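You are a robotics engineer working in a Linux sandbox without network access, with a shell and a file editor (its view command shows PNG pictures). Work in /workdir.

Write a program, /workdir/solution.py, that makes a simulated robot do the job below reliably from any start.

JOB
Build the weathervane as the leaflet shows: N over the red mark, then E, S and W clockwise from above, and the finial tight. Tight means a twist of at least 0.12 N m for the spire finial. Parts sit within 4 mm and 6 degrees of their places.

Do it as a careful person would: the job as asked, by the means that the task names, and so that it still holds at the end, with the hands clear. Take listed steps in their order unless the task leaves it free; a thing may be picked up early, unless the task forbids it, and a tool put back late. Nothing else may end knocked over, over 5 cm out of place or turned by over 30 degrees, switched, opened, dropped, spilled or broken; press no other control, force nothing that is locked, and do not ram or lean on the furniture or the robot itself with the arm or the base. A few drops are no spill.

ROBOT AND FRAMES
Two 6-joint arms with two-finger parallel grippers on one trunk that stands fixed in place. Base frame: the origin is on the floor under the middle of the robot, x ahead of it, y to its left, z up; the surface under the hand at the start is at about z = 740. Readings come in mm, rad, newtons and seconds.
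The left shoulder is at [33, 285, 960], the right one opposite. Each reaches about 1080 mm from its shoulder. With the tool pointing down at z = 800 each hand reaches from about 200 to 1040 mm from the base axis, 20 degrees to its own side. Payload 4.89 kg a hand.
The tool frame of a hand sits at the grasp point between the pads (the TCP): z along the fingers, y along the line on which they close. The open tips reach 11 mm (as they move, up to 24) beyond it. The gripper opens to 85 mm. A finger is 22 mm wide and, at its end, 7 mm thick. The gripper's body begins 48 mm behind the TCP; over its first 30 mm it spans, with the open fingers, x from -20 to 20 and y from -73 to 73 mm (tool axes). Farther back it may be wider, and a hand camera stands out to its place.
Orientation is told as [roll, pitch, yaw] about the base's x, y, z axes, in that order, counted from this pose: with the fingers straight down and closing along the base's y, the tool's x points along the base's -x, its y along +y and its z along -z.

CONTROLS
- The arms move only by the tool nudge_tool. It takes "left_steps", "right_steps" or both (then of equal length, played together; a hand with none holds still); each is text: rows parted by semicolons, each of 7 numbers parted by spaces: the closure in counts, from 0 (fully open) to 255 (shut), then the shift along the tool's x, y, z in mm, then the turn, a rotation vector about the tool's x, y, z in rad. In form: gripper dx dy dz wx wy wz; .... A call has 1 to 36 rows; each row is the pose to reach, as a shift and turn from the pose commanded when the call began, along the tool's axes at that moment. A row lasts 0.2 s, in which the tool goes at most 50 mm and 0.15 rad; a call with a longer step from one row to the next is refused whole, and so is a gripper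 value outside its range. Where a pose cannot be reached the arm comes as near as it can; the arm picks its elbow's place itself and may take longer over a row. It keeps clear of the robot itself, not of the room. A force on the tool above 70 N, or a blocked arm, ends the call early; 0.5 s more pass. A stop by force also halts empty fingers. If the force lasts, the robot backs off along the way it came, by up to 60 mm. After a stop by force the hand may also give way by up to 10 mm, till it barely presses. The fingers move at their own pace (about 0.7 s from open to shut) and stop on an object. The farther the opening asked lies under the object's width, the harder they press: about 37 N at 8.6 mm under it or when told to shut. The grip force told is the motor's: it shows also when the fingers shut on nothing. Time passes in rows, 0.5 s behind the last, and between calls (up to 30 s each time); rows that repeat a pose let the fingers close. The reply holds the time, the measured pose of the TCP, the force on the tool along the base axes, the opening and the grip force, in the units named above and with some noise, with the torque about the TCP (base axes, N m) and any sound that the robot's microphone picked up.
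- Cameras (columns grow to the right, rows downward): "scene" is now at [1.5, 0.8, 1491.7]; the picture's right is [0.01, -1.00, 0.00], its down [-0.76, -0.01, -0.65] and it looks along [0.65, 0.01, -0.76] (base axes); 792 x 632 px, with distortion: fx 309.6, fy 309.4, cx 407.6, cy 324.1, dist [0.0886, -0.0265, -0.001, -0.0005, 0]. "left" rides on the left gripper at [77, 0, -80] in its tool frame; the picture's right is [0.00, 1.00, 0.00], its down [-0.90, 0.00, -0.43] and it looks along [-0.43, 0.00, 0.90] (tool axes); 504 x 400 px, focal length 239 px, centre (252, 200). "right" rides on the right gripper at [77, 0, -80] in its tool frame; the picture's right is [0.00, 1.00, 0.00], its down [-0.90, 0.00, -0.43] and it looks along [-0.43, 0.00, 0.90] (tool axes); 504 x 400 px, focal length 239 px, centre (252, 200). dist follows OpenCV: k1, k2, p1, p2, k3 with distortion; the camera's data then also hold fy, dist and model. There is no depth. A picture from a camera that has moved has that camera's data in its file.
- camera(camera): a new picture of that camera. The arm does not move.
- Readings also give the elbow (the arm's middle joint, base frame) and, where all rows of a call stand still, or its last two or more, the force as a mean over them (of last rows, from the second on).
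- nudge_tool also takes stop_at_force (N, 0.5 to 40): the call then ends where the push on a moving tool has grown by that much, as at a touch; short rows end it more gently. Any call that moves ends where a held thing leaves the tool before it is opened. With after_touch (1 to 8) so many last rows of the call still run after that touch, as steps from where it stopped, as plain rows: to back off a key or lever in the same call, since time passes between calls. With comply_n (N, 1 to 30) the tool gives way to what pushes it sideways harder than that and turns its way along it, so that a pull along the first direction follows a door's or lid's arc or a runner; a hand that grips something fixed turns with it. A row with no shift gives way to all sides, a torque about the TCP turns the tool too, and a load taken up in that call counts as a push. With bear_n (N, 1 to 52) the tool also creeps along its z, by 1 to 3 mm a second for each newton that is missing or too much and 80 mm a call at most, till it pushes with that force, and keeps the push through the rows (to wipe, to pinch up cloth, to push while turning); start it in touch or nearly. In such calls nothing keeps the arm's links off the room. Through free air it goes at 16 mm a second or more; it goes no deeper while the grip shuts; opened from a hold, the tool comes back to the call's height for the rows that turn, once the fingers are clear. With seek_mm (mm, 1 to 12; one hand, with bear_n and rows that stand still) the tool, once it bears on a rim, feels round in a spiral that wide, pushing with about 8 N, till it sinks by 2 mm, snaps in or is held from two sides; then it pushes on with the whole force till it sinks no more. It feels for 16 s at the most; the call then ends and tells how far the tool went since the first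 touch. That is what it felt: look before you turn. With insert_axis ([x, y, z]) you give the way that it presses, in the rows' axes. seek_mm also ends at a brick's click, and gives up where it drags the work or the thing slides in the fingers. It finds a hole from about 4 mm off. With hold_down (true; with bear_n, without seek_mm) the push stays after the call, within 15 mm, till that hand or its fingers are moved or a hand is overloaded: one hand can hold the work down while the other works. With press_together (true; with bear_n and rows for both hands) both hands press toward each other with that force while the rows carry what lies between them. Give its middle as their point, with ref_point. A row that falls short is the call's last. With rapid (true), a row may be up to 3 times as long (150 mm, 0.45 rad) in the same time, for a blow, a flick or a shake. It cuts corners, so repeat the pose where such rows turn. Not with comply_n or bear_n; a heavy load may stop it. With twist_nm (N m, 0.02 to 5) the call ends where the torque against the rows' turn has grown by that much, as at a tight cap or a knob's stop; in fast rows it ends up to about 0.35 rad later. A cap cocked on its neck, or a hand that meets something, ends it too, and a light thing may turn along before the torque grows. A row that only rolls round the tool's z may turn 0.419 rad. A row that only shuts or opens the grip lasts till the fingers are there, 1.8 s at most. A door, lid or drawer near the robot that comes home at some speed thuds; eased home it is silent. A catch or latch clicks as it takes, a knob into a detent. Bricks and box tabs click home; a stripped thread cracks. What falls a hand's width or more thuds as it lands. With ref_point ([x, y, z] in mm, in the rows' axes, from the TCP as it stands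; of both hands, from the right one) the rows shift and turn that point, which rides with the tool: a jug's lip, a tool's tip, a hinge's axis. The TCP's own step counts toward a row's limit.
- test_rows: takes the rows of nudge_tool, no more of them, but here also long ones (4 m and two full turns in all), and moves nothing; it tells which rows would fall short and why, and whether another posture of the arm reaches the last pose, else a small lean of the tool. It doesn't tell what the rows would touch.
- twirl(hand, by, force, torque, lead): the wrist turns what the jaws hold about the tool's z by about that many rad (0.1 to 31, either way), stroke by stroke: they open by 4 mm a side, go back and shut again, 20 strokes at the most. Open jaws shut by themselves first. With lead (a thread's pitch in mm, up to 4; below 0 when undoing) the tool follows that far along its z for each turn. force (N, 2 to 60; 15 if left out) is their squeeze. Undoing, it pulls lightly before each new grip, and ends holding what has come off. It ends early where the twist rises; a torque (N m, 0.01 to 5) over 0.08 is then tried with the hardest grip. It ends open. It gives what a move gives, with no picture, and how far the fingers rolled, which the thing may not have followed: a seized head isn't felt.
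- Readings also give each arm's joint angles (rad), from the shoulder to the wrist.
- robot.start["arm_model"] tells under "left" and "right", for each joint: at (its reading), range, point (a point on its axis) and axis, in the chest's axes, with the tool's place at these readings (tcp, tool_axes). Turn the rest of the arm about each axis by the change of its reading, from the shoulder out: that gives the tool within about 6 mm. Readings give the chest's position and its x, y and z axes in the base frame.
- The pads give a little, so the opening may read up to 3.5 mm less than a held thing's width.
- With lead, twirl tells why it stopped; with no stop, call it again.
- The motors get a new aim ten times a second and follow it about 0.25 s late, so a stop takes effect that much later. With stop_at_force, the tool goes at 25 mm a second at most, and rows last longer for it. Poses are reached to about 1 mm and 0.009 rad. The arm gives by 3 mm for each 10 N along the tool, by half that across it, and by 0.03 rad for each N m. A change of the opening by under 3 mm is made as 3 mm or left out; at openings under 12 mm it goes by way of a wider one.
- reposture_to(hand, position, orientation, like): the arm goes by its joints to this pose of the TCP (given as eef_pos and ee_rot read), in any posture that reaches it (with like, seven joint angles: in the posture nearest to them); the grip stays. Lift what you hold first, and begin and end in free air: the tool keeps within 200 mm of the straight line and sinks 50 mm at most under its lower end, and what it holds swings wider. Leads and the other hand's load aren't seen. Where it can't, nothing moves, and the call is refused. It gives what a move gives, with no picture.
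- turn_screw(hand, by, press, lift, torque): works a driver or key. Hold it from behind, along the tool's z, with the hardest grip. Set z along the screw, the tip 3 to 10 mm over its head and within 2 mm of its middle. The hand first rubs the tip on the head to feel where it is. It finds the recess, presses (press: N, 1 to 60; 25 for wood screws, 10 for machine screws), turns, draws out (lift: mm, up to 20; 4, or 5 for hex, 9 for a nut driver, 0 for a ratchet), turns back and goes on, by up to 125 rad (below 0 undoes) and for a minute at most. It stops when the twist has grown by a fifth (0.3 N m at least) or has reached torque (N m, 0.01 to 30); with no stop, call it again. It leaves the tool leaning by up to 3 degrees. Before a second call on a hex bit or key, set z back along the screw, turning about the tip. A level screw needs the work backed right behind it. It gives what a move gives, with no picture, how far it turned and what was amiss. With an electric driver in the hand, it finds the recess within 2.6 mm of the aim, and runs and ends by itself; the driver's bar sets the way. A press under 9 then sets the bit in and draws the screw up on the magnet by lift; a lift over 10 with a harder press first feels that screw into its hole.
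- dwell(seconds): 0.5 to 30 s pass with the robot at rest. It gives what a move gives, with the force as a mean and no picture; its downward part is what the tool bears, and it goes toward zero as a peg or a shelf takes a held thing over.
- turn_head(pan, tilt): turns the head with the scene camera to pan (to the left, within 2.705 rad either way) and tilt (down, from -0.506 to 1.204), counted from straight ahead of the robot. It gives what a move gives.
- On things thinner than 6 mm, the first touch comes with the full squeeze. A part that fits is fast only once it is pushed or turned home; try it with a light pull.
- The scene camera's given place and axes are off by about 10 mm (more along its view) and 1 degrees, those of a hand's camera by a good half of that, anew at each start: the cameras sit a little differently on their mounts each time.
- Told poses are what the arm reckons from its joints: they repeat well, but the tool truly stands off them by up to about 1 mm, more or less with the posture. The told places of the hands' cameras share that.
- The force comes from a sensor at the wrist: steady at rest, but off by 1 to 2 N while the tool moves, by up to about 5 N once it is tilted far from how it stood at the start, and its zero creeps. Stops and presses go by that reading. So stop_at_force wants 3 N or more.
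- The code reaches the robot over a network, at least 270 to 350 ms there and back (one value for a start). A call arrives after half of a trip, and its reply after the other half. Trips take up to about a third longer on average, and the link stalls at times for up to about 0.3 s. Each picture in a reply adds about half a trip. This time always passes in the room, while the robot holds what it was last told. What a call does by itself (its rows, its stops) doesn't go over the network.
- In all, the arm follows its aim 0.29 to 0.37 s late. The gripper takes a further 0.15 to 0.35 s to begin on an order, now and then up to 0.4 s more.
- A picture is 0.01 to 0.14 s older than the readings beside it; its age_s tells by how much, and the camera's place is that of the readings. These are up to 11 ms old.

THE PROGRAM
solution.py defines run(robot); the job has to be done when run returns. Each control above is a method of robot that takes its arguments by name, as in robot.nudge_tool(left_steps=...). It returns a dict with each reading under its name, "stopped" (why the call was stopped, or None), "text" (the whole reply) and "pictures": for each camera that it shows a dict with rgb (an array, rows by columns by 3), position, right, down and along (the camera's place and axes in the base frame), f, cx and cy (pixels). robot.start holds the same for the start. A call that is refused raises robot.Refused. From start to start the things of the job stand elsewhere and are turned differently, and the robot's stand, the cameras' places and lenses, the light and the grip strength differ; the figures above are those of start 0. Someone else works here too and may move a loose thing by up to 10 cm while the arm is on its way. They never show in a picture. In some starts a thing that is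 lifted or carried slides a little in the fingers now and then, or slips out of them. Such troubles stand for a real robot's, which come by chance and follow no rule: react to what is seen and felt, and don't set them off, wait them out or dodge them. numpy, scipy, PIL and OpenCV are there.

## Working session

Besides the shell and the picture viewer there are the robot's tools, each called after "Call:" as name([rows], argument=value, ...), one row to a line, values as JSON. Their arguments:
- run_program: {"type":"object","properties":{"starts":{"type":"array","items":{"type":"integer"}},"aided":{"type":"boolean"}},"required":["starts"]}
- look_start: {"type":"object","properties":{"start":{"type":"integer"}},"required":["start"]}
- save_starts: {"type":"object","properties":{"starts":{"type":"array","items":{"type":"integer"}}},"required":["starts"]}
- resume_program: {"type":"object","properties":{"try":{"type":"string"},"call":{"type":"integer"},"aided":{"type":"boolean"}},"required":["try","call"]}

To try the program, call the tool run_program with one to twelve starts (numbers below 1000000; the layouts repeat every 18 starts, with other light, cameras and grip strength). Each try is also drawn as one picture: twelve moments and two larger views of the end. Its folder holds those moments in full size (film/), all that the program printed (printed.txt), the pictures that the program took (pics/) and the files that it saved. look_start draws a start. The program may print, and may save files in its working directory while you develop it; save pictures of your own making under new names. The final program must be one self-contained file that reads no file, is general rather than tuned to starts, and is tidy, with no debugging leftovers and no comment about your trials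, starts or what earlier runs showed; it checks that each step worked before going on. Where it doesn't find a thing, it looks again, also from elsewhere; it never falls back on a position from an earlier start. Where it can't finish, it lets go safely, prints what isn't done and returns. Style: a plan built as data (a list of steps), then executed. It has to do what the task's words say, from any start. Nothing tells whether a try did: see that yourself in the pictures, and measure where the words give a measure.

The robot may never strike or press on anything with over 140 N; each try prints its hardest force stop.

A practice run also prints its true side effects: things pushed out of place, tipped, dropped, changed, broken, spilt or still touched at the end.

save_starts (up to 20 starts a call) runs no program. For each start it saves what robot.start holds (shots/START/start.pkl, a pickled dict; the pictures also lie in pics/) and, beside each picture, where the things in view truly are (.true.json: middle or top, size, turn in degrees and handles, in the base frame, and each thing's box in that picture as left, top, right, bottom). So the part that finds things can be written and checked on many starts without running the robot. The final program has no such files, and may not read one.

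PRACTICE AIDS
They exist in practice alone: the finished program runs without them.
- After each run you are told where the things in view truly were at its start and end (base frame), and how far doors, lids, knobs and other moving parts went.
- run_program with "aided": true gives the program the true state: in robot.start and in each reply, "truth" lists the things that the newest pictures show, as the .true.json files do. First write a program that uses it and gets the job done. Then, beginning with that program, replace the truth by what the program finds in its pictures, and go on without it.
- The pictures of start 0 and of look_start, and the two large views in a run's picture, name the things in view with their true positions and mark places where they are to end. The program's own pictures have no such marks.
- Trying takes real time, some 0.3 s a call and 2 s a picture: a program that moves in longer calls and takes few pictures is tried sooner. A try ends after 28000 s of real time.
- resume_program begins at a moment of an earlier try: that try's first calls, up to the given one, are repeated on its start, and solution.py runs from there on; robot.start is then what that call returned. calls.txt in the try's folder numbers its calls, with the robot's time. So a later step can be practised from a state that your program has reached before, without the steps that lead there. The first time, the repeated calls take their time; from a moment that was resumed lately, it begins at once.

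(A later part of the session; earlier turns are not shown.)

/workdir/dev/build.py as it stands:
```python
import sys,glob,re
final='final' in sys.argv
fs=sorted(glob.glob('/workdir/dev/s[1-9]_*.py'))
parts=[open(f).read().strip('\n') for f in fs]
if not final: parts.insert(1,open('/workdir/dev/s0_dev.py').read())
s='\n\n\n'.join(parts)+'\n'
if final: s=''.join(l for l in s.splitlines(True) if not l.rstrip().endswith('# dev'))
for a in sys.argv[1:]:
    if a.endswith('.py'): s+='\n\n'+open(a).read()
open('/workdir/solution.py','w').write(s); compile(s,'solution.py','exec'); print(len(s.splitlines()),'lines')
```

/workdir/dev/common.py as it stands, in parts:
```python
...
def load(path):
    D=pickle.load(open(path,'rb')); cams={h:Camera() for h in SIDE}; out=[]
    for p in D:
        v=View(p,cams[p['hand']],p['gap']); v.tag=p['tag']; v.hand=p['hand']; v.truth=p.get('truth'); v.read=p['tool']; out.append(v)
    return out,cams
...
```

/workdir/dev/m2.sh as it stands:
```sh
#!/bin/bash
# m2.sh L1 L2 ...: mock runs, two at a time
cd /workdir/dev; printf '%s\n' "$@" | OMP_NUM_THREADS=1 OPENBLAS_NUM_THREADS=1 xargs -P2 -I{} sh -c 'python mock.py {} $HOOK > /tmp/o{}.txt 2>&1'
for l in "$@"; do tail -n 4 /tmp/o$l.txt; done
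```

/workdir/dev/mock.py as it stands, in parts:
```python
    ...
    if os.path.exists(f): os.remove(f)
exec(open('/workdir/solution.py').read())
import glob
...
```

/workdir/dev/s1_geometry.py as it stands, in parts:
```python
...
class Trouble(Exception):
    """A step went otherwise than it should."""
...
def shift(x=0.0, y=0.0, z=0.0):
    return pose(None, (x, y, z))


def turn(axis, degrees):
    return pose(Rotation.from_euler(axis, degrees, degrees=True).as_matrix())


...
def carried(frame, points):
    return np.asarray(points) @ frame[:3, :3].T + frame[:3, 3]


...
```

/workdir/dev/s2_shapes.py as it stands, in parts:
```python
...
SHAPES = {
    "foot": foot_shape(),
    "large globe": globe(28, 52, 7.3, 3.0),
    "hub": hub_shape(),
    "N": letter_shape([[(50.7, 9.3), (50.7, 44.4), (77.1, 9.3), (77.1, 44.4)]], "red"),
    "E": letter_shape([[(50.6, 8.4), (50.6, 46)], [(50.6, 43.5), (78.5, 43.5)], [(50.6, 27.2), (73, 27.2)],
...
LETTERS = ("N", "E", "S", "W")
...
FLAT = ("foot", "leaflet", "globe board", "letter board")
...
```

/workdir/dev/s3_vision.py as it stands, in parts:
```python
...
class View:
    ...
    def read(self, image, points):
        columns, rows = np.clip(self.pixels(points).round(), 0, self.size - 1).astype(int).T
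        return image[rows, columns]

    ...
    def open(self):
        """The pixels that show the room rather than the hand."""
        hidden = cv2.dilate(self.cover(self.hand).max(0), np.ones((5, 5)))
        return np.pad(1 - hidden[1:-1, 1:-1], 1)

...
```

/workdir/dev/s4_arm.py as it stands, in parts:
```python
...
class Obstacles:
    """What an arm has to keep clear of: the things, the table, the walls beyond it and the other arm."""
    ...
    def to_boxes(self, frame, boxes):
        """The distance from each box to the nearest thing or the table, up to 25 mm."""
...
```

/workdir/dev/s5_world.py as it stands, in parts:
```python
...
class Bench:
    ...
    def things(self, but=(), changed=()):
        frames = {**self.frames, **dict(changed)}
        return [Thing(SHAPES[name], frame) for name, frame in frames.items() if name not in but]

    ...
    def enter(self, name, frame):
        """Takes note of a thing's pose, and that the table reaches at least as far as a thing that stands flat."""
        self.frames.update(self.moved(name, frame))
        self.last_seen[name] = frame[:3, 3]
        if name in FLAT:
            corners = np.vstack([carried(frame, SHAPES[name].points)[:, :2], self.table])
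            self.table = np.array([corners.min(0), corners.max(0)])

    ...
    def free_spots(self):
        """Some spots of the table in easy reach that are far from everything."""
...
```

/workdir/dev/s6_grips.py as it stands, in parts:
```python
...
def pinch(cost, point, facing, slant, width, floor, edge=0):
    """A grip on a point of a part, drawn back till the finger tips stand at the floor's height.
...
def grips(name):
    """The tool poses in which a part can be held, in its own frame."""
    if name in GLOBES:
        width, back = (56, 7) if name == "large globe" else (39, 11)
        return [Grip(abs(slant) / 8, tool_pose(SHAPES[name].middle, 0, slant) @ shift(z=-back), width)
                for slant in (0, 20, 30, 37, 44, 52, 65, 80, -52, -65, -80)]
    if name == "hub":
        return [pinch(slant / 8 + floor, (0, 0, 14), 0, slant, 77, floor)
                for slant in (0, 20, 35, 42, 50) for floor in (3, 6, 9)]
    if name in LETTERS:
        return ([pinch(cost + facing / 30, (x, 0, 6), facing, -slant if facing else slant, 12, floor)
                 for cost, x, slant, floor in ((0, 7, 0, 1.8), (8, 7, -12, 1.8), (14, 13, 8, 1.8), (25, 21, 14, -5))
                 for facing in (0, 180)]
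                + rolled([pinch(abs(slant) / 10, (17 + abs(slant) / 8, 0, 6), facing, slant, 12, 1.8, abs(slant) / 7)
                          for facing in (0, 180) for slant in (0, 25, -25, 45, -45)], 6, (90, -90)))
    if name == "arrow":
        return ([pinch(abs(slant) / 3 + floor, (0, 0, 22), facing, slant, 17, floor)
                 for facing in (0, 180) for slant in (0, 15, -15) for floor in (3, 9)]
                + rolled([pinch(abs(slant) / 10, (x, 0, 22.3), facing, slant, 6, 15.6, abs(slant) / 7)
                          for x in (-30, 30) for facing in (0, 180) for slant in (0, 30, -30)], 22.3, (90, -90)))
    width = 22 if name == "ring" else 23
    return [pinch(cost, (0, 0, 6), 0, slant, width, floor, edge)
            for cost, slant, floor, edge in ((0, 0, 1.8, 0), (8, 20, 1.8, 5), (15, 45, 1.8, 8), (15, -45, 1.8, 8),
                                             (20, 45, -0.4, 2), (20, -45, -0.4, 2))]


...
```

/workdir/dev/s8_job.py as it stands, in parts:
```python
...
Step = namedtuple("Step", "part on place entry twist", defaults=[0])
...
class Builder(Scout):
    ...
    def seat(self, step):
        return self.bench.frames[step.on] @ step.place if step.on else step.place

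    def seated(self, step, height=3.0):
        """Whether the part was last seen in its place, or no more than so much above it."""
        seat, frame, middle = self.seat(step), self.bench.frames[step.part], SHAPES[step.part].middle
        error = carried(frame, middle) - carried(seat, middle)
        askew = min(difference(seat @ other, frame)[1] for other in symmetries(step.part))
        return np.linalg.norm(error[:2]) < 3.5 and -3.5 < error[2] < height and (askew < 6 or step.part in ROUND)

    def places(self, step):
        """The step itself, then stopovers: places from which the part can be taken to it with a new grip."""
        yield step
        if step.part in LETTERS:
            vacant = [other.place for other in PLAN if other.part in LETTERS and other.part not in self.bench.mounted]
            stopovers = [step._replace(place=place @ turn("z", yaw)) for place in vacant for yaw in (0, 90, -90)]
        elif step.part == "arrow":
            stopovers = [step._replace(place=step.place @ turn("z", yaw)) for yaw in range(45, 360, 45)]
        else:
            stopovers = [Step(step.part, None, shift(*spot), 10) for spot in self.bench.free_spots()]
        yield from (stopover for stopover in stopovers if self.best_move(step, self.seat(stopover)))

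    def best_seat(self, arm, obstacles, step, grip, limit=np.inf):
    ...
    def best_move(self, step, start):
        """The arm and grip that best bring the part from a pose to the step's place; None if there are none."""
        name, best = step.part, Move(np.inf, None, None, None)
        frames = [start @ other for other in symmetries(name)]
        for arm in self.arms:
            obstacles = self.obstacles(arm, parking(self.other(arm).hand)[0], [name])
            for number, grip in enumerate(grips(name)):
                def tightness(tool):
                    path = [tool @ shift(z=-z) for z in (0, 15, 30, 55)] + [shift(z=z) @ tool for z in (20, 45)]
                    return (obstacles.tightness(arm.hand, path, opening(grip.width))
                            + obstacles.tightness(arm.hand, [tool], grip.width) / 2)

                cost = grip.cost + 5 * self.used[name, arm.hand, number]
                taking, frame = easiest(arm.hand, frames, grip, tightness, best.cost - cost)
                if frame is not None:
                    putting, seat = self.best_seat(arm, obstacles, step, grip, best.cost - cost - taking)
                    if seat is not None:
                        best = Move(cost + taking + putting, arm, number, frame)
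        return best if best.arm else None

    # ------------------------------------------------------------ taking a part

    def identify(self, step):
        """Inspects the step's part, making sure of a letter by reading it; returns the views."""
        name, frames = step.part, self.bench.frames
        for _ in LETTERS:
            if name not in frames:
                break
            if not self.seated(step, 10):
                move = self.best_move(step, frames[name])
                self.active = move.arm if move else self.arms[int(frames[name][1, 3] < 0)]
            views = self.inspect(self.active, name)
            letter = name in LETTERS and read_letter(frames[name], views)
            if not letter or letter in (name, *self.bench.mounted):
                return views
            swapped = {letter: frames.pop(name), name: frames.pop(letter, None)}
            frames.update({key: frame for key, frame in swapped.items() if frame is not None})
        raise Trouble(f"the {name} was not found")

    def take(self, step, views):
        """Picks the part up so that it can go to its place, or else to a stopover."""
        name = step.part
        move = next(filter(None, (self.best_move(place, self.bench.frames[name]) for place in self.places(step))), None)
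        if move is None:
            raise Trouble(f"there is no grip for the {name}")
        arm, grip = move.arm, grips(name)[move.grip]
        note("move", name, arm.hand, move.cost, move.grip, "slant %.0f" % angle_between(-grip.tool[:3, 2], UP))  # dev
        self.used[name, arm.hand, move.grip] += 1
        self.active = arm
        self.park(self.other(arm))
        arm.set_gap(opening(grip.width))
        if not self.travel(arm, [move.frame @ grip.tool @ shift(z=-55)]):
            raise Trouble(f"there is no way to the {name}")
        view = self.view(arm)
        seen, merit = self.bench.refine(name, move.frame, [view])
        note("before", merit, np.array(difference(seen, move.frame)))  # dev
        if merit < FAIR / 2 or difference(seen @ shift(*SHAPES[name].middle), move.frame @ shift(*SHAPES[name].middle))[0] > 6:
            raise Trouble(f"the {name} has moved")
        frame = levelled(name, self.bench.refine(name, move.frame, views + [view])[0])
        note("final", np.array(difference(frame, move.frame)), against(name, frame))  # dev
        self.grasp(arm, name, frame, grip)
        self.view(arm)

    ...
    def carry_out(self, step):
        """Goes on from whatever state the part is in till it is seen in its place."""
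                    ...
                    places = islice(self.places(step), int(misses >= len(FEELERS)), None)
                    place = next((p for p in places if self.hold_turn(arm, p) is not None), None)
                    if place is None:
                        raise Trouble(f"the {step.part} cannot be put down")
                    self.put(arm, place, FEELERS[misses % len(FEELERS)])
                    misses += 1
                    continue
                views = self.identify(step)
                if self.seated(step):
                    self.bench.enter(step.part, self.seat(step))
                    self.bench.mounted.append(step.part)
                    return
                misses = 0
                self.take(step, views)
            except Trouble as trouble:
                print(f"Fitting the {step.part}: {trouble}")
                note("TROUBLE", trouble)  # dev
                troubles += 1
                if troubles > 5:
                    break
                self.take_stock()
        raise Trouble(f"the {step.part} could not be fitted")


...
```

```bash
cd /workdir/dev && python - <<'E'
def sub(f,a,b):
    s=open(f).read(); assert s.count(a)==1,(f,a,s.count(a)); open(f,'w').write(s.replace(a,b))
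sub('s6_grips.py','''        return ([pinch(abs(slant) / 3 + floor, (0, 0, 22), facing, slant, 17, floor)
                 for facing in (0, 180) for slant in (0, 15, -15) for floor in (3, 9)]
''','''        return ([pinch(abs(slant) / 3 + abs(aside) / 2, (0, 0, 22), facing + aside, slant, 17, 4)
                 for facing in (0, 180) for aside in (0, 15, -15) for slant in (0, 15, -15, 30, -30)]
''')
sub('s8_job.py','''        else:
            stopovers = [Step(step.part, None, shift(*spot), 10) for spot in self.bench.free_spots()]
        yield from''','''        else:
            stopovers = self.table_places(step.part)
        yield from''')
sub('s8_job.py','''    def places(self, step):''','''    def table_places(self, name):
        """Steps that stand a part on the free spots of the table."""
        obstacles = Obstacles(self.bench.things([name]), self.bench.table, 0, None)
        yaws = {"arrow": range(0, 360, 45), "hub": (0, 30, 60)}.get(name, [0])
        frames = [shift(*spot) @ turn("z", yaw) for spot in self.bench.free_spots() for yaw in yaws]
        return [Step(name, None, frame, 10) for frame in frames
                if obstacles.to_boxes(frame, SHAPES[name].boxes).min() > 20]

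    def places(self, step):''')
sub('s8_job.py','''        return best if best.arm else None
''','''        return best if best.arm else None

    def next_move(self, step):
        """The move that takes the part to its place, or else to a stopover; None if there is neither."""
        moves = (self.best_move(place, self.bench.frames[step.part]) for place in self.places(step))
        return next(filter(None, moves), None)

    def clearing(self, step):
        """A step that sets aside the loose part which keeps the hand from the step's own."""
        frames = self.bench.frames
        for name in [name for name in frames if name not in (*FLAT, *LETTERS, *self.bench.mounted, step.part)]:
            if np.linalg.norm(carried(frames[name], SHAPES[name].points) - frames[step.part][:3, 3], axis=1).min() < 120:
                frame = frames.pop(name)
                helps = self.next_move(step)
                frames[name] = frame
                for place in self.table_places(name) if helps else ():
                    if self.best_move(place, frame):
                        return place
        raise Trouble(f"there is no grip for the {step.part}")
''')
sub('s8_job.py','''    def take(self, step, views):
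        """Picks the part up so that it can go to its place, or else to a stopover."""
        name = step.part
        move = next(filter(None, (self.best_move(place, self.bench.frames[name]) for place in self.places(step))), None)
        if move is None:
            raise Trouble(f"there is no grip for the {name}")
''','''    def take(self, name, move, views):
        """Picks the part up, after a last look at it from just outside the grip."""
''')
sub('s8_job.py','''                if self.seated(step):
                    self.bench.enter(step.part, self.seat(step))
                    self.bench.mounted.append(step.part)
                    return
                misses = 0
                self.take(step, views)
''','''                if self.seated(step):
                    if step.on:
                        self.bench.enter(step.part, self.seat(step))
                        self.bench.mounted.append(step.part)
                    return
                misses = 0
                move = self.next_move(step)
                if move:
                    self.take(step.part, move, views)
                else:
                    self.carry_out(self.clearing(step))
''')
sub('s8_job.py','''        askew = min(''','''        if not step.on:
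            return np.linalg.norm(error) < 30
        askew = min(''')
E
python build.py && time ./m2.sh 3 7 && grep -E "move|TROUBLE|MISS|STOP|no way|hidden" /tmp/m3/log.txt /tmp/m7/log.txt | cut -c1-120
```

```text
1674 lines
3 calls 246 rows 1771 pics 95 89s off [0.1, 0.1, 0.2, 0.2, 0.2, 0.1, 0.3, 0.1, 0.3, 0.1]
7 calls 247 rows 1697 pics 97 106s off [0.1, 0.0, 0.1, 0.3, 0.3, 0.1, 0.1, 0.1, 0.3, 0.1]
/tmp/m3/log.txt:[19] move large globe left 10.86 4 slant 44
/tmp/m3/log.txt:[26] move hub left 19.10 11 slant 42
/tmp/m3/log.txt:[33] move N right 52.93 4 slant 8
/tmp/m3/log.txt:[40] move E right 34.62 3 slant 12
/tmp/m3/log.txt:[47] move S right 34.99 2 slant 12
/tmp/m3/log.txt:[54] move W right 63.40 6 slant 14
/tmp/m3/log.txt:[63] move small globe left 34.08 3 slant 37
/tmp/m3/log.txt:[70] move ring left 17.06 0 slant 0
/tmp/m3/log.txt:[77] move arrow left 40.71 26 slant 15
/tmp/m3/log.txt:[79] put STOPOVER [  0.   0. 176.] 135 [0. 0.]
/tmp/m3/log.txt:[82] move arrow left 35.92 0 slant 0
/tmp/m3/log.txt:[89] move finial left 48.08 0 slant 0
/tmp/m7/log.txt:[19] move large globe right 10.86 4 slant 44
/tmp/m7/log.txt:[26] move hub right 23.93 8 slant 35
/tmp/m7/log.txt:[33] move N right 33.33 3 slant 12
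/tmp/m7/log.txt:[40] move E right 35.47 0 slant 0
/tmp/m7/log.txt:[47] move S right 33.76 0 slant 0
/tmp/m7/log.txt:[54] move W right 30.89 2 slant 12
/tmp/m7/log.txt:[63] move arrow left 19.31 1 slant 15
/tmp/m7/log.txt:[65] put STOPOVER [580. 360. 740.] 0 [0. 0.]
/tmp/m7/log.txt:[70] move small globe left 37.63 2 slant 30
/tmp/m7/log.txt:[77] move ring left 26.27 1 slant 20
/tmp/m7/log.txt:[84] move arrow left 45.46 4 slant 30
/tmp/m7/log.txt:[91] move finial right 38.53 0 slant 0
real	1m47.482s
user	2m59.810s
sys	0m1.902s
```

```bash
cd /workdir/dev && cp ../solution.py /tmp/sol_mock.py && sed -i "s#exec(open('/workdir/solution.py').read())#exec(open(os.environ.get('SOL','/workdir/solution.py')).read())#" mock.py && (for l in 0 1 2 4 6 8 9 10 12 13 14 15 16 17; do SOL=/tmp/sol_mock.py OMP_NUM_THREADS=1 OPENBLAS_NUM_THREADS=1 nice python mock.py $l > /tmp/o$l.txt 2>&1; done) > /dev/null 2>&1 &
```

```text
(no output)
```

Call:
run_program(starts=[5,1], aided=true)

```text
start 5: the program ran to its end; ended at 676 s after 302 calls; force stops 0; side effects: none; picture: runs/017_start5/film.png
truly, at the start (base frame, mm): weathervane foot middle [469.0, 27.0, 850.0], turned 13.0 degrees; large globe middle [802.0, 355.0, 766.0], turned 96.0 degrees; compass hub middle [750.0, 62.0, 753.0], turned 136.0 degrees; small globe middle [640.0, 63.0, 758.0], turned -95.0 degrees; nylon bearing ring middle [605.0, 308.0, 774.0], turned -88.0 degrees; wind arrow middle [689.0, 322.0, 793.0], turned -88.0 degrees; north arm middle [636.0, -362.0, 789.0], turned -79.0 degrees; east arm middle [465.0, -267.0, 789.0], turned -79.0 degrees; south arm middle [489.0, -390.0, 789.0], turned -79.0 degrees; west arm middle [613.0, -240.0, 789.0], turned -79.0 degrees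; spire finial middle [665.0, -14.0, 762.0], turned 160.0 degrees; letter board middle [550.0, -310.0, 758.0], turned -79.0 degrees; globe board middle [595.0, 300.0, 766.0], turned -88.0 degrees; weathervane leaflet middle [900.0, -260.0, 873.0], turned -102.0 degrees
truly, at the end (base frame, mm): weathervane foot middle [469.0, 27.0, 850.0], turned 13.0 degrees; large globe middle [469.0, 27.0, 816.0], turned 180.0 degrees; compass hub middle [469.0, 27.0, 855.0], turned 101.0 degrees; small globe middle [640.0, 63.0, 758.0], turned -95.0 degrees; nylon bearing ring middle [605.0, 308.0, 774.0], turned -88.0 degrees; wind arrow middle [689.0, 322.0, 793.0], turned -88.0 degrees; north arm middle [537.0, 41.0, 876.0], turned 11.0 degrees; east arm middle [483.0, -40.0, 876.0], turned -79.0 degrees; south arm middle [401.0, 13.0, 876.0], turned -169.0 degrees; west arm middle [605.0, -224.0, 776.0], turned -63.0 degrees; spire finial middle [665.0, -14.0, 762.0], turned 160.0 degrees; letter board middle [550.0, -310.0, 758.0], turned -79.0 degrees; weathervane leaflet middle [900.0, -260.0, 873.0], turned -102.0 degrees
Fitting the W: the part left the fingers
Fitting the W: the part left the fingers
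Fitting the W: there is no grip for the W
Fitting the W: there is no grip for the W
Fitting the W: there is no grip for the W
Fitting the W: there is no grip for the W
Not done: the W could not be fitted

start 1: the program ran to its end; ended at 530 s after 228 calls; force stops 0; side effects: none; picture: runs/017_start1/film.png
truly, at the start (base frame, mm): weathervane foot middle [557.0, -97.0, 850.0], turned 180.0 degrees; large globe middle [528.0, 195.0, 767.0], turned 35.0 degrees; compass hub middle [664.0, 364.0, 767.0], turned 81.0 degrees; small globe middle [636.0, 79.0, 758.0], turned 71.0 degrees; nylon bearing ring middle [698.0, 253.0, 774.0], turned -97.0 degrees; wind arrow middle [784.0, 252.0, 793.0], turned -97.0 degrees; north arm middle [708.0, -411.0, 789.0], turned -92.0 degrees; east arm middle [564.0, -280.0, 789.0], turned -92.0 degrees; south arm middle [558.0, -405.0, 789.0], turned -92.0 degrees; west arm middle [713.0, -288.0, 789.0], turned -92.0 degrees; spire finial middle [708.0, 43.0, 762.0], turned 33.0 degrees; globe board middle [687.0, 246.0, 766.0], turned -97.0 degrees; letter board middle [636.0, -341.0, 758.0], turned -92.0 degrees; weathervane leaflet middle [896.0, -252.0, 873.0], turned -88.0 degrees
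truly, at the end (base frame, mm): weathervane foot middle [558.0, -97.0, 850.0], turned 180.0 degrees; large globe middle [558.0, -97.0, 816.0], turned 20.0 degrees; compass hub middle [558.0, -96.0, 855.0], turned -1.0 degrees; small globe middle [636.0, 79.0, 758.0], turned 71.0 degrees; nylon bearing ring middle [698.0, 252.0, 774.0], turned -97.0 degrees; wind arrow middle [784.0, 252.0, 793.0], turned -97.0 degrees; north arm middle [488.0, -96.0, 875.0], turned 179.0 degrees; east arm middle [564.0, -280.0, 789.0], turned -92.0 degrees; south arm middle [558.0, -405.0, 789.0], turned -92.0 degrees; west arm middle [713.0, -288.0, 789.0], turned -92.0 degrees; spire finial middle [708.0, 43.0, 762.0], turned 33.0 degrees; letter board middle [636.0, -341.0, 758.0], turned -92.0 degrees; weathervane leaflet middle [896.0, -252.0, 873.0], turned -88.0 degrees
Fitting the E: there is no grip for the E
Fitting the E: there is no grip for the E
Fitting the E: there is no grip for the E
Fitting the E: there is no grip for the E
Fitting the E: there is no grip for the E
Fitting the E: there is no grip for the E
Not done: the E could not be fitted
```

```bash
cd /workdir/runs; sed -n '/move N/,$p' 017_start5/log.txt | grep -v check | head -90 | cut -c1-170; echo ======; grep -v check 017_start1/log.txt | sed -n '1,75p' | cut -c1-200; tail -qn1 /tmp/o{0,1,2,4,6,8,9,10,12,13,14,15,16,17}.txt
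```

```text
[33] move N right 27.35 2 slant 12
[34] before 0.50 [0.7 1. ]
[34] final [0.1 0.1] N d[1.4 1.3 0.7] tilt 2/2 yaw 0.1
[34] gap 11.90 [-0.1 -0.3  0.1  0.2 -0.  -0. ] [0.7 0.9 0.6]
[35] load 0.47 [-0.5  0.1 -0.   0.  -1.1 -0.1]
[35] put direct [0. 0.]
[36] load 0.54 [-0.3 -0.   0.1 -0.   0.4  0. ]
[36] update 1 0.54 [0.7 0.1] foot d[ 0.4  1.4 -0.2] tilt 0/0 yaw 0.4
[36] hub hub d[0.1 1.3 0. ] tilt 0/0 yaw 0.7
[36] lower False [-1.8 -0.8  7.4] [0.1 0.2 1. ]
[38] update 2 0.79 [1.4 2.1] N d[-0.1  1.   0.8] tilt 2/3 yaw 0.5
[38] letter [84 35 30 32]
[40] update 2 0.66 [1.7 3.5] E d[  25.5 -121.8    0.3] tilt 2/2 yaw 0.5
[40] letter [25 56 79 18]
[42] update 2 0.75 [1.4 0.8] E d[1.2 1.3 0.7] tilt 2/2 yaw 0.4
[42] letter [25 81 61 13]
[42] move E right 29.58 2 slant 12
[43] before 0.64 [2.  0.7]
[43] final [0.2 0.1] E d[1.3 1.3 0.6] tilt 2/2 yaw 0.5
[43] gap 11.90 [-0.1  0.  -0.4 -0.1  0.1  0.1] [0.1 0.5 0.5]
[44] load 0.42 [-0.3  0.4 -0.2  0.  -1.6 -0.1]
[44] put direct [0. 0.]
[45] load 0.58 [-0.2  0.2  0.2  0.  -0.4 -0. ]
[45] update 1 0.63 [0.5 0. ] foot d[ 0.7  1.1 -0.2] tilt 0/0 yaw 0.4
[45] hub hub d[0.1 1.2 0. ] tilt 1/1 yaw 0.5
[45] lower False [-1.2 -0.4  7.7] [ 0.8 -0.3  0.9]
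[47] update 2 0.78 [1.3 3. ] E d[0.3 1.6 0.3] tilt 3/3 yaw 1.0
[47] letter [25 83 60 14]
[49] update 2 0.72 [0.3 0.2] S d[1.4 0.9 0.3] tilt 2/2 yaw 0.4
[49] letter [26 56 79 18]
[49] move S right 34.08 2 slant 12
[50] before 0.55 [0.7 0.6]
[50] final [0.1 0.2] S d[1.4 0.8 0.3] tilt 2/2 yaw 0.6
[50] gap 11.90 [ 0.1 -0.   0.4 -0.1 -0.2  0. ] [0.5 0.3 0.4]
[51] load 0.51 [-0.8  0.4 -0.5  0.1 -1.4 -0.2]
[51] put direct [0. 0.]
[52] load 0.61 [-0.1  0.1  0.1  0.  -0.3 -0. ]
[52] update 1 0.65 [0.8 0.1] foot d[ 0.   1.5 -0.2] tilt 0/0 yaw 0.5
[52] hub hub d[-0.1  1.4  0.1] tilt 1/2 yaw 0.4
[52] lower False [-1.  -1.2  4.6] [-0.1  0.1  0.6]
[54] update 2 0.69 [2.1 2.8] S d[0.4 1.5 1. ] tilt 2/2 yaw 0.9
[54] letter [22 57 83 12]
[56] update 2 0.72 [1.5 0.7] W d[1.  1.  0.2] tilt 2/2 yaw 0.4
[56] letter [43  9 12 90]
[56] move W right 29.96 2 slant 12
[57] before 0.55 [0.9 0.4]
[57] final [0.1 0.1] W d[1.  1.  0.2] tilt 2/2 yaw 0.4
[57] gap 11.90 [ 0.2  0.1 -0.2  0.2  0.2 -0.1] [-0.1  0.4  0.4]
[57] right LOST 0.00 [ 608.8 -212.9  839.6] stopped in row 3 (right hand): the held thing left the tool; the commanded pose is now the measured one
[57] TROUBLE the part left the fingers
[63] find ['W'] [0.6] ['W d[-0.2 -0.2  1.8] tilt 20/21 yaw -0.5']
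[65] update 2 0.74 [1.3 2.4] W d[0.5 0.4 0.4] tilt 21/21 yaw 0.1
[65] letter [39 10 11 85]
[65] move W right 31.53 0 slant 0
[66] before 0.56 [0.8 3.1]
[66] final [0.1 0.3] W d[0.5 0.4 0.4] tilt 21/21 yaw 0.0
[66] gap 11.90 [ 0.1 -0.1 -0.1  0.1 -0.1  0.1] [1.6 1.2 0.2]
[66] right LOST 0.00 [ 608.2 -206.3  850.1] stopped in row 4 (right hand): the held thing left the tool; the commanded pose is now the measured one
[66] TROUBLE the part left the fingers
[72] find ['W'] [0.7] ['W d[-0.  -0.1  1.5] tilt 91/90 yaw -0.1']
[74] update 2 0.78 [1.8 2. ] W d[0.3 0.7 0.4] tilt 89/90 yaw 0.1
[74] letter [34  9  9 55]
[74] TROUBLE there is no grip for the W
[82] update 2 0.76 [0.2 0.2] W d[0.2 0.6 0.5] tilt 89/90 yaw 0.1
[82] letter [34  6  9 53]
[82] TROUBLE there is no grip for the W
[90] update 2 0.78 [0.5 0.8] W d[-0.3  0.5  0.8] tilt 90/90 yaw 0.1
[90] letter [33  9  9 56]
[90] TROUBLE there is no grip for the W
[98] update 2 0.77 [0.7 0.4] W d[0.2 0.5 0.3] tilt 90/90 yaw 0.0
[98] letter [34  9 10 55]
[98] TROUBLE there is no grip for the W
======
[5] find ['foot'] [0.4] ['foot d[-3.6  1.4 -0.2] tilt 0/0 yaw 0.3']
[5] find ['leaflet'] [0.4] ['leaflet d[-2.5  0.2 -0.4] tilt 0/0 yaw -0.5']
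[5] table [ 250. -700. 1086.  616.]
[11] calibrate right 6 0.90 [ 3.3  0.3  2.8 -0.5 -0.4  0. ] foot d[ 0.4  1.  -0.5] tilt 0/0 yaw -0.2
[17] calibrate left 6 0.89 [-9.2 -3.   7.4  0.4 -0.3  0.8] foot d[ 0.6  0.5 -0.3] tilt 0/0 yaw -0.2
[17] find ['leaflet'] [0.5] ['leaflet d[ 2.3  0.7 -0.3] tilt 0/0 yaw -0.5']
[17] find ['globe board'] [0.8] ['globe board d[ 0.2  1.5 -6.8] tilt 0/0 yaw -0.3']
[17] find ['letter board'] [0.8] ['letter board d[ 0.4 -0.2 -0.4] tilt 0/0 yaw -0.4']
[17] find ['arrow'] [0.5] ['arrow d[-0.3  0.4 -0.3] tilt 2/2 yaw -0.1']
[17] find ['N', 'E', 'S', 'W'] [0.5 0.6 0.5 0.5] ['E d[-0.5  0.2  0.8] tilt 3/2 yaw 0.6', 'W d[0.3 0.7 0.7] tilt 2/2 yaw -0.0', 'N d[-0.2  1.1  2.7] tilt 3/2 yaw -0.1']
[17] find ['hub'] [0.7] ['hub d[0.  0.6 1.5] tilt 24/23 yaw 0.2']
[17] find ['large globe'] [0.8] ['large globe d[-0.1  1.2 -0.1] tilt 8/6 yaw 0.0']
[17] find ['small globe'] [0.7] ['small globe d[-0.2  1.1  0.4] tilt 7/0 yaw 0.0']
[17] find ['finial'] [0.8] ['finial d[0.2 0.5 0.9] tilt 1/0 yaw 0.0']
[17] find ['ring'] [0.8] ['ring d[-0.5 -0.3  1.4] tilt 3/0 yaw 0.0']
[17] find ['S'] [0.5] ['S d[  5.7 124.5   0.5] tilt 3/2 yaw -0.0']
[19] update 2 0.86 [2.6 2.9] large globe d[ 0.4  0.  -0.6] tilt 7/6 yaw 0.0
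[19] bore 1.27 0.99
[19] update 2 0.87 [0.5 0.7] large globe d[ 0.4  0.  -0.6] tilt 7/6 yaw 0.0
[19] move large globe left 15.05 4 slant 44
[20] before 0.88 [2.4 4.6]
[20] final [0. 0.] large globe d[ 0.4  0.1 -1. ] tilt 0/6 yaw 0.0
[20] gap 53.20 [-0.1 -0.4 -0.1  0.  -0.1  0. ] [-2.4  2.1  1.4]
[21] load 0.68 [-0.7 -0.3 -1.4  0.  -2.5  0. ]
[21] put direct [0. 0.]
[22] load 0.70 [-0.2 -0.1 -0.   0.  -1.6 -0. ]
[22] update 1 0.71 [0.4 0.1] foot d[ 0.2  0.6 -0.3] tilt 0/0 yaw -0.1
[22] lower False [ 1.  -2.8  5.4] [ 0.1 -0.2  0.4]
[24] update 2 0.62 [0.7 1.4] large globe d[-0.1 -0.   0. ] tilt 1/0 yaw 0.0
[26] update 2 0.78 [0.3 0.9] hub d[-0.   0.1  1.7] tilt 23/23 yaw 0.6
[26] move hub left 23.41 10 slant 42
[27] before 0.72 [1.9 0.3]
[27] final [0.4 0.4] hub d[ 0.  -0.1  1.4] tilt 22/23 yaw 0.4
[27] gap 77.20 [ 0.1  0.3  0.1 -0.3 -0.1 -0.1] [ 0.1  1.5 -0.8]
[28] load 0.73 [ 1.   0.3 -0.3 -0.   0.7  0.2]
[28] put direct [0. 0.]
[29] load 0.69 [-0.5  0.1  0.1 -0.1 -0.5 -0. ]
[29] update 1 0.71 [0.5 0. ] foot d[ 0.5 -0.8 -0.3] tilt 0/0 yaw -0.1
[29] lower False [-3.5  1.5  7. ] [-0.8 -0.1  0.9]
[31] update 2 0.62 [0.6 1.3] hub d[0.  0.4 0.4] tilt 1/0 yaw 0.2
[33] update 2 0.79 [3.5 1.7] N d[0.3 0.4 0.5] tilt 2/2 yaw -0.5
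[33] letter [90 24 22 40]
[33] move N right 33.43 2 slant 12
[34] before 0.57 [0.8 0.8]
[34] final [0.3 0.1] N d[0.5 0.3 0.4] tilt 2/2 yaw -0.5
[34] gap 12.00 [-0.1  0.1 -0.  -0.   0.1  0. ] [-0.7 -0.2  1.8]
[35] load 0.41 [-0.6  0.5  0.1  0.1  0.2 -0.3]
[35] put direct [0. 0.]
[36] load 0.51 [-0.1 -0.   0.1 -0.  -0.6 -0.1]
[36] update 1 0.73 [0.8 0.1] foot d[-0.5  1.  -0.3] tilt 0/0 yaw -0.2
[36] hub hub d[0.5 1.1 0. ] tilt 0/0 yaw -0.1
[36] lower False [-2.9 -0.5  6.3] [0.  0.3 0.8]
[38] update 2 0.79 [1.2 2.5] N d[-0.2  0.8  0.7] tilt 2/3 yaw 0.1
[38] letter [91 28 23 41]
[40] update 2 0.79 [1.1 1.2] E d[-0.5  0.9  0.4] tilt 2/2 yaw -0.3
[40] letter [25 84 62 13]
[40] TROUBLE there is no grip for the E
[48] update 2 0.77 [0.6 0.4] E d[-0.2  0.9  0.5] tilt 2/2 yaw -0.6
[48] letter [25 83 61 12]
[48] TROUBLE there is no grip for the E
[56] update 2 0.80 [0.2 0.5] E d[-0.1  1.1  0.5] tilt 2/2 yaw -0.6
[56] letter [26 84 62 13]
[56] TROUBLE there is no grip for the E
[64] update 2 0.82 [0.6 0.2] E d[-0.5  0.9  0.7] tilt 2/2 yaw -0.5
[64] letter [25 83 62 12]
[64] TROUBLE there is no grip for the E
[72] update 2 0.79 [0.6 0.8] E d[-0.4  0.7  0.4] tilt 2/2 yaw -0.3
[72] letter [26 84 63 12]
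[72] TROUBLE there is no grip for the E
[80] update 2 0.78 [0.7 0.7] E d[-0.3  1.2  0.4] tilt 2/2 yaw -0.5
[80] letter [25 83 61 12]
[80] TROUBLE there is no grip for the E
0 calls 223 rows 1525 pics 88 116s off [0.1, 0.1, 0.3, 0.1, 0.3, 0.2, 0.0, 0.0, 0.4, 0.1]
1 calls 227 rows 1632 pics 90 126s off [2.1, 0.0, 0.3, 0.1, 0.1, 0.4, 0.0, 0.0, 0.1, 0.1]
2 calls 220 rows 1473 pics 88 92s off [0.0, 0.0, 0.2, 0.2, 0.1, 0.3, 0.1, 0.0, 0.1, 0.1]
AssertionError: reach
6 calls 77 rows 699 pics 58 76s off [173.2, 274.1, 263.8, 309.5, 419.2, 216.6, 216.2, 289.4, 275.1, 410.0]
8 calls 247 rows 1705 pics 97 142s off [0.1, 0.3, 0.3, 0.1, 0.4, 0.1, 0.1, 0.1, 0.0, 0.1]
9 calls 225 rows 1592 pics 88 91s off [0.0, 0.1, 0.2, 0.2, 0.0, 0.2, 0.1, 0.1, 0.2, 0.1]
10 calls 238 rows 1613 pics 93 121s off [0.0, 0.0, 0.4, 0.3, 0.2, 0.3, 0.3, 0.2, 0.0, 0.2]
12 calls 221 rows 1520 pics 88 100s off [0.1, 0.1, 0.4, 0.3, 0.1, 0.2, 0.2, 0.1, 0.1, 0.1]
13 calls 235 rows 1786 pics 88 119s off [0.1, 0.0, 0.0, 0.1, 0.1, 0.1, 0.1, 0.0, 0.3, 0.0]
17 calls 230 rows 1549 pics 88 65s off [0.1, 0.0, 0.1, 0.1, 0.2, 0.2, 0.2, 0.0, 0.2, 0.1]tail: cannot open '/tmp/o15.txt' for reading: No such file or directory
tail: cannot open '/tmp/o16.txt' for reading: No such file or directory
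```

View /workdir/runs/017_start5/film.png

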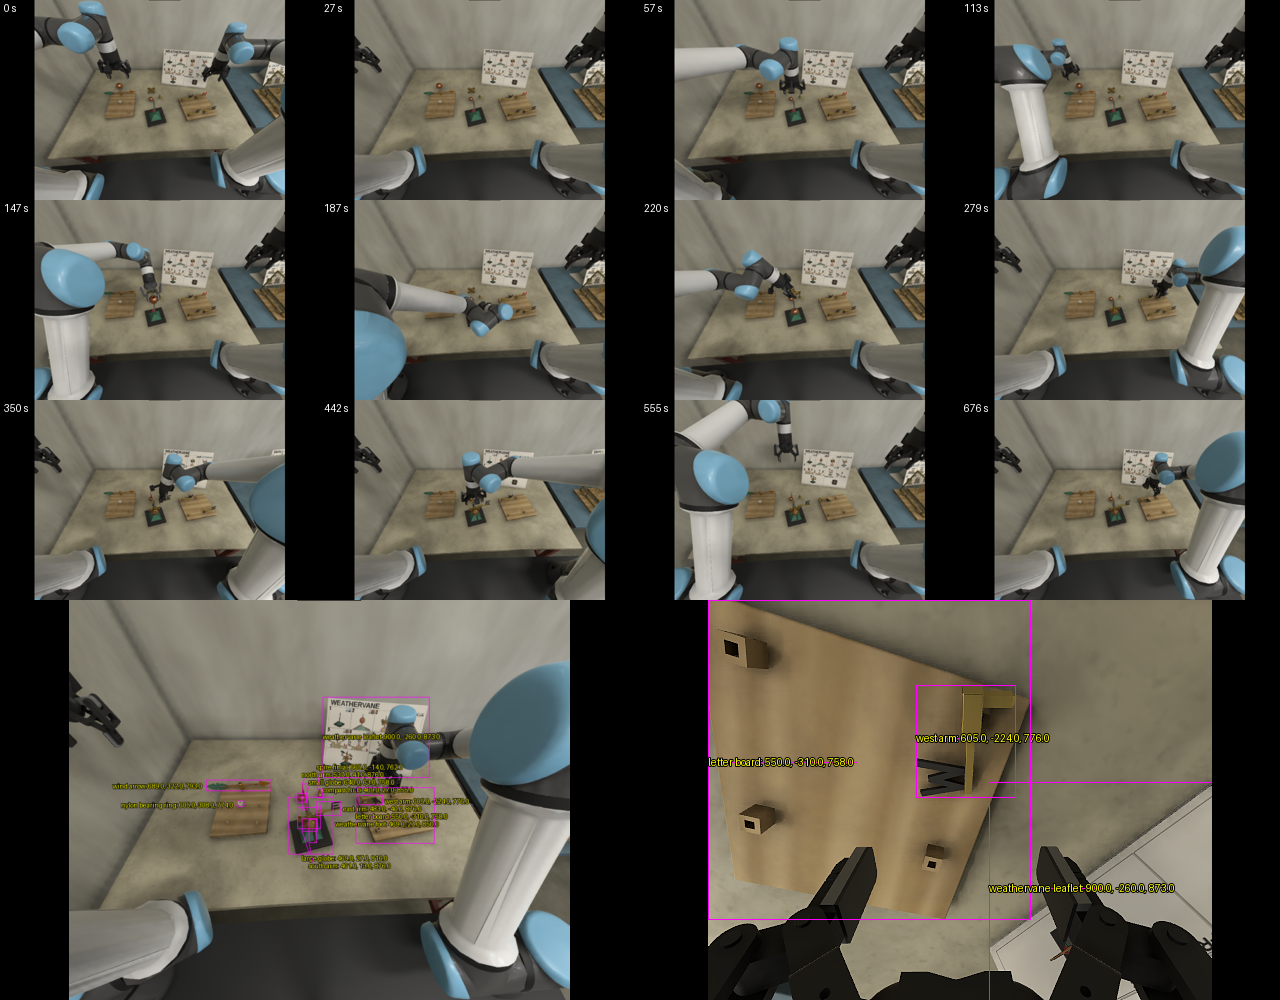

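```bash
cd /workdir/dev && tail -n 12 /tmp/o4.txt; tail -n 5 /tmp/m4/log.txt; echo; head -30 /tmp/m6/log.txt | cut -c1-150; tail -qn1 /tmp/o{14,15,16}.txt; python - <<'E'
import pickle
s=pickle.load(open('/workdir/shots/5/start.pkl','rb'))
for j in s['arm_model']['left']['joints'] if 'joints' in s['arm_model']['left'] else s['arm_model']['left']: print(j)
E
```

```text
    run(m); print(L,'calls',m.calls,'rows',m.rows,'pics',m.pics,'%.0fs'%(time.time()-t),'off',[round(float(np.linalg.norm((m.P[p.part]-m.P[p.on]@p.place if p.on=='foot' else m.P[p.part]-m.P['foot']@shift(z=102)@p.place)[:3,3])),1) for p in PLAN])
    ~~~^^^
  File "<string>", line 1670, in run
  File "<string>", line 1652, in carry_out
  File "<string>", line 1532, in take
  File "<string>", line 1538, in grasp
  File "<string>", line 942, in line
  File "<string>", line 924, in play
  File "/workdir/dev/mock.py", line 44, in nudge_tool
    T=T0@screw(r[1:]); d,a=difference(T,s.T[h]); assert d<=50.01 and a<=8.6,(d,a); assert arm_skeleton(h,T),'reach'
                                                                                          ~~~~~~~~~~~~^^^^^
AssertionError: reach
[66] bore 1.60 1.00
[66] update 2 0.94 [2.4 4.3] small globe d[-0.   0.   0.1] tilt 0/0 yaw 0.0
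[66] move small globe left 30.14 2 slant 30
[67] before 0.72 [1.9 1. ]
[67] final [0.  1.4] small globe d[0. 0. 2.] tilt 0/0 yaw 0.0

[5] find ['foot'] [0.6] ['foot d[ 5.2 -0.3  0.6] tilt 0/0 yaw 0.9']
[5] find ['leaflet'] [0.7] ['leaflet d[8.9 2.1 0.1] tilt 0/0 yaw -0.3']
[5] table [ 250. -760. 1090.  544.]
[11] calibrate right 6 0.89 [ 2.  -2.8  4.9  0.3 -0.2  0.2] foot d[-0.  -0.   0.2] tilt 0/0 yaw 0.0
[17] calibrate left 6 0.88 [ 2.  -2.9  5.   0.3 -0.2  0.2] foot d[0.  0.  0.1] tilt 0/0 yaw -0.0
[17] find ['leaflet'] [0.8] ['leaflet d[ 2.1 -0.1  0.3] tilt 0/0 yaw 0.4']
[17] find ['globe board'] [0.9] ['globe board d[0.  0.1 0. ] tilt 0/0 yaw 0.0']
[17] find ['letter board'] [0.9] ['letter board d[ 0. -0.  0.] tilt 0/0 yaw 0.0']
[17] find ['arrow'] [0.8] ['arrow d[0. 0. 0.] tilt 0/0 yaw 0.0']
[17] find ['N', 'E', 'S', 'W'] [0.7 0.8 0.8 0.7] ['E d[ 0.1 -0.   0.2] tilt 2/2 yaw -0.1', 'S d[ 0.1 -0.1  0.1] tilt 2/2 yaw 0.1', 'N d[0.  0.1 0.3] t
[17] find ['hub'] [0.9] ['hub d[ 0.  0. -0.] tilt 0/0 yaw 0.0']
[17] find ['large globe'] [0.9] ['large globe d[ 0.2  0.3 -0.2] tilt 52/52 yaw 0.0']
[17] find ['small globe'] [0.9] ['small globe d[0.  0.  0.1] tilt 1/0 yaw 0.0']
[17] find ['finial'] [0.9] ['finial d[-0.   0.1  0.1] tilt 0/0 yaw 0.0']
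[17] find ['ring'] [1.] ['ring d[-0.  -0.   0.1] tilt 1/0 yaw 0.0']
[19] update 2 0.96 [0.5 2.1] large globe d[0.  0.  0.1] tilt 52/52 yaw 0.0
[19] bore 0.80 1.00
[19] update 2 0.96 [1.5 3.3] large globe d[0.  0.  0.1] tilt 52/52 yaw 0.0
[19] move large globe left 15.67 8 slant 52
[20] before 0.95 [0.2 2.9]
[20] final [0.1 3. ] large globe d[0.  0.  0.1] tilt 52/52 yaw 0.0
[20] gap 55.83 [ 0.  0.  0. -0. -0. -0.] [0 0 0]
[21] load 0.94 [-0.  -0.   0.  -0.  -0.1 -0. ]
[21] put direct [0. 0.]
[22] load 0.94 [ 0. -0.  0. -0.  0. -0.]
[22] update 1 0.00 [0.3 0.1] foot d[-0.1 -0.3  0.1] tilt 0/0 yaw 0.1
[22] TROUBLE the foot is not where it was
[23] load 0.93 [ 0.  0. -0.  0. -0. -0.]
[24] load 0.94 [-0. -0.  0.  0.  0. -0.]
[25] load 0.93 [-0.  0.  0.  0. -0. -0.]
14 calls 240 rows 1621 pics 93 97s off [0.0, 0.1, 0.2, 0.1, 0.2, 0.1, 0.1, 0.1, 0.3, 0.2]
at
range
point
axis
slides
tcp
tool_axestail: cannot open '/tmp/o16.txt' for reading: No such file or directory
```

```bash
cd /workdir/dev && python - <<'E'
import pickle,numpy as np
s=pickle.load(open('/workdir/shots/5/start.pkl','rb'))
print(s['arm_model']['left']['range'],s['arm_model']['right']['range'])
E
sed -n 30,45p /tmp/m6/log.txt | cut -c1-150; cat /tmp/o15.txt /tmp/o16.txt; python - <<'E'
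import cv2,numpy as np
cv2.imwrite('/tmp/a.png',np.hstack([cv2.imread('/tmp/m6/022.png'),cv2.imread('/tmp/m4/067.png')]))
E
```

```text
[[-2.96706, 2.96706], [-1.65806, 1.95477], [0.0, 0.0], [0.03491, 2.86234], [-1.15192, 4.76475], [-2.96706, 2.96706], [-3.05433, 3.05433]] [[-2.96706, 2.96706], [-1.65806, 1.95477], [0.0, 0.0], [0.03491, 2.86234], [-1.15192, 4.76475], [-2.96706, 2.96706], [-3.05433, 3.05433]]
[25] load 0.93 [-0.  0.  0.  0. -0. -0.]
[28] check 0.91 foot d[0.  0.  0.1] tilt 0/0 yaw -0.0
[28] check 0.97 leaflet d[ 2.4 -0.2  0.5] tilt 0/0 yaw -0.1
[28] check 0.97 globe board d[0.  0.1 0.1] tilt 0/0 yaw 0.0
[28] check 0.96 letter board d[0. 0. 0.] tilt 0/0 yaw 0.0
[28] check 0.78 arrow d[0.1 0.1 0. ] tilt 0/0 yaw 0.0
[28] check 0.77 E d[ 0.1 -0.   0.3] tilt 2/2 yaw -0.1
[28] check 0.75 S d[ 0.1 -0.1  0.2] tilt 2/2 yaw 0.1
[28] check 0.73 N d[0.1 0.1 0.2] tilt 2/2 yaw 0.1
[28] check 0.68 W d[0.  0.  0.2] tilt 2/2 yaw -0.1
[28] check 0.88 hub d[0. 0. 0.] tilt 0/0 yaw 0.0
[28] check 0.94 small globe d[0.1 0.1 0.1] tilt 1/0 yaw 0.0
[28] check 0.93 finial d[-0.   0.1  0.3] tilt 0/0 yaw 0.0
[28] check 0.96 ring d[ 0.  -0.1  0.3] tilt 1/0 yaw 0.0
[28] put direct [0. 0.]
[29] load 0.94 [ 0. -0. -0.  0.  0. -0.]cat: /tmp/o16.txt: No such file or directory
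```

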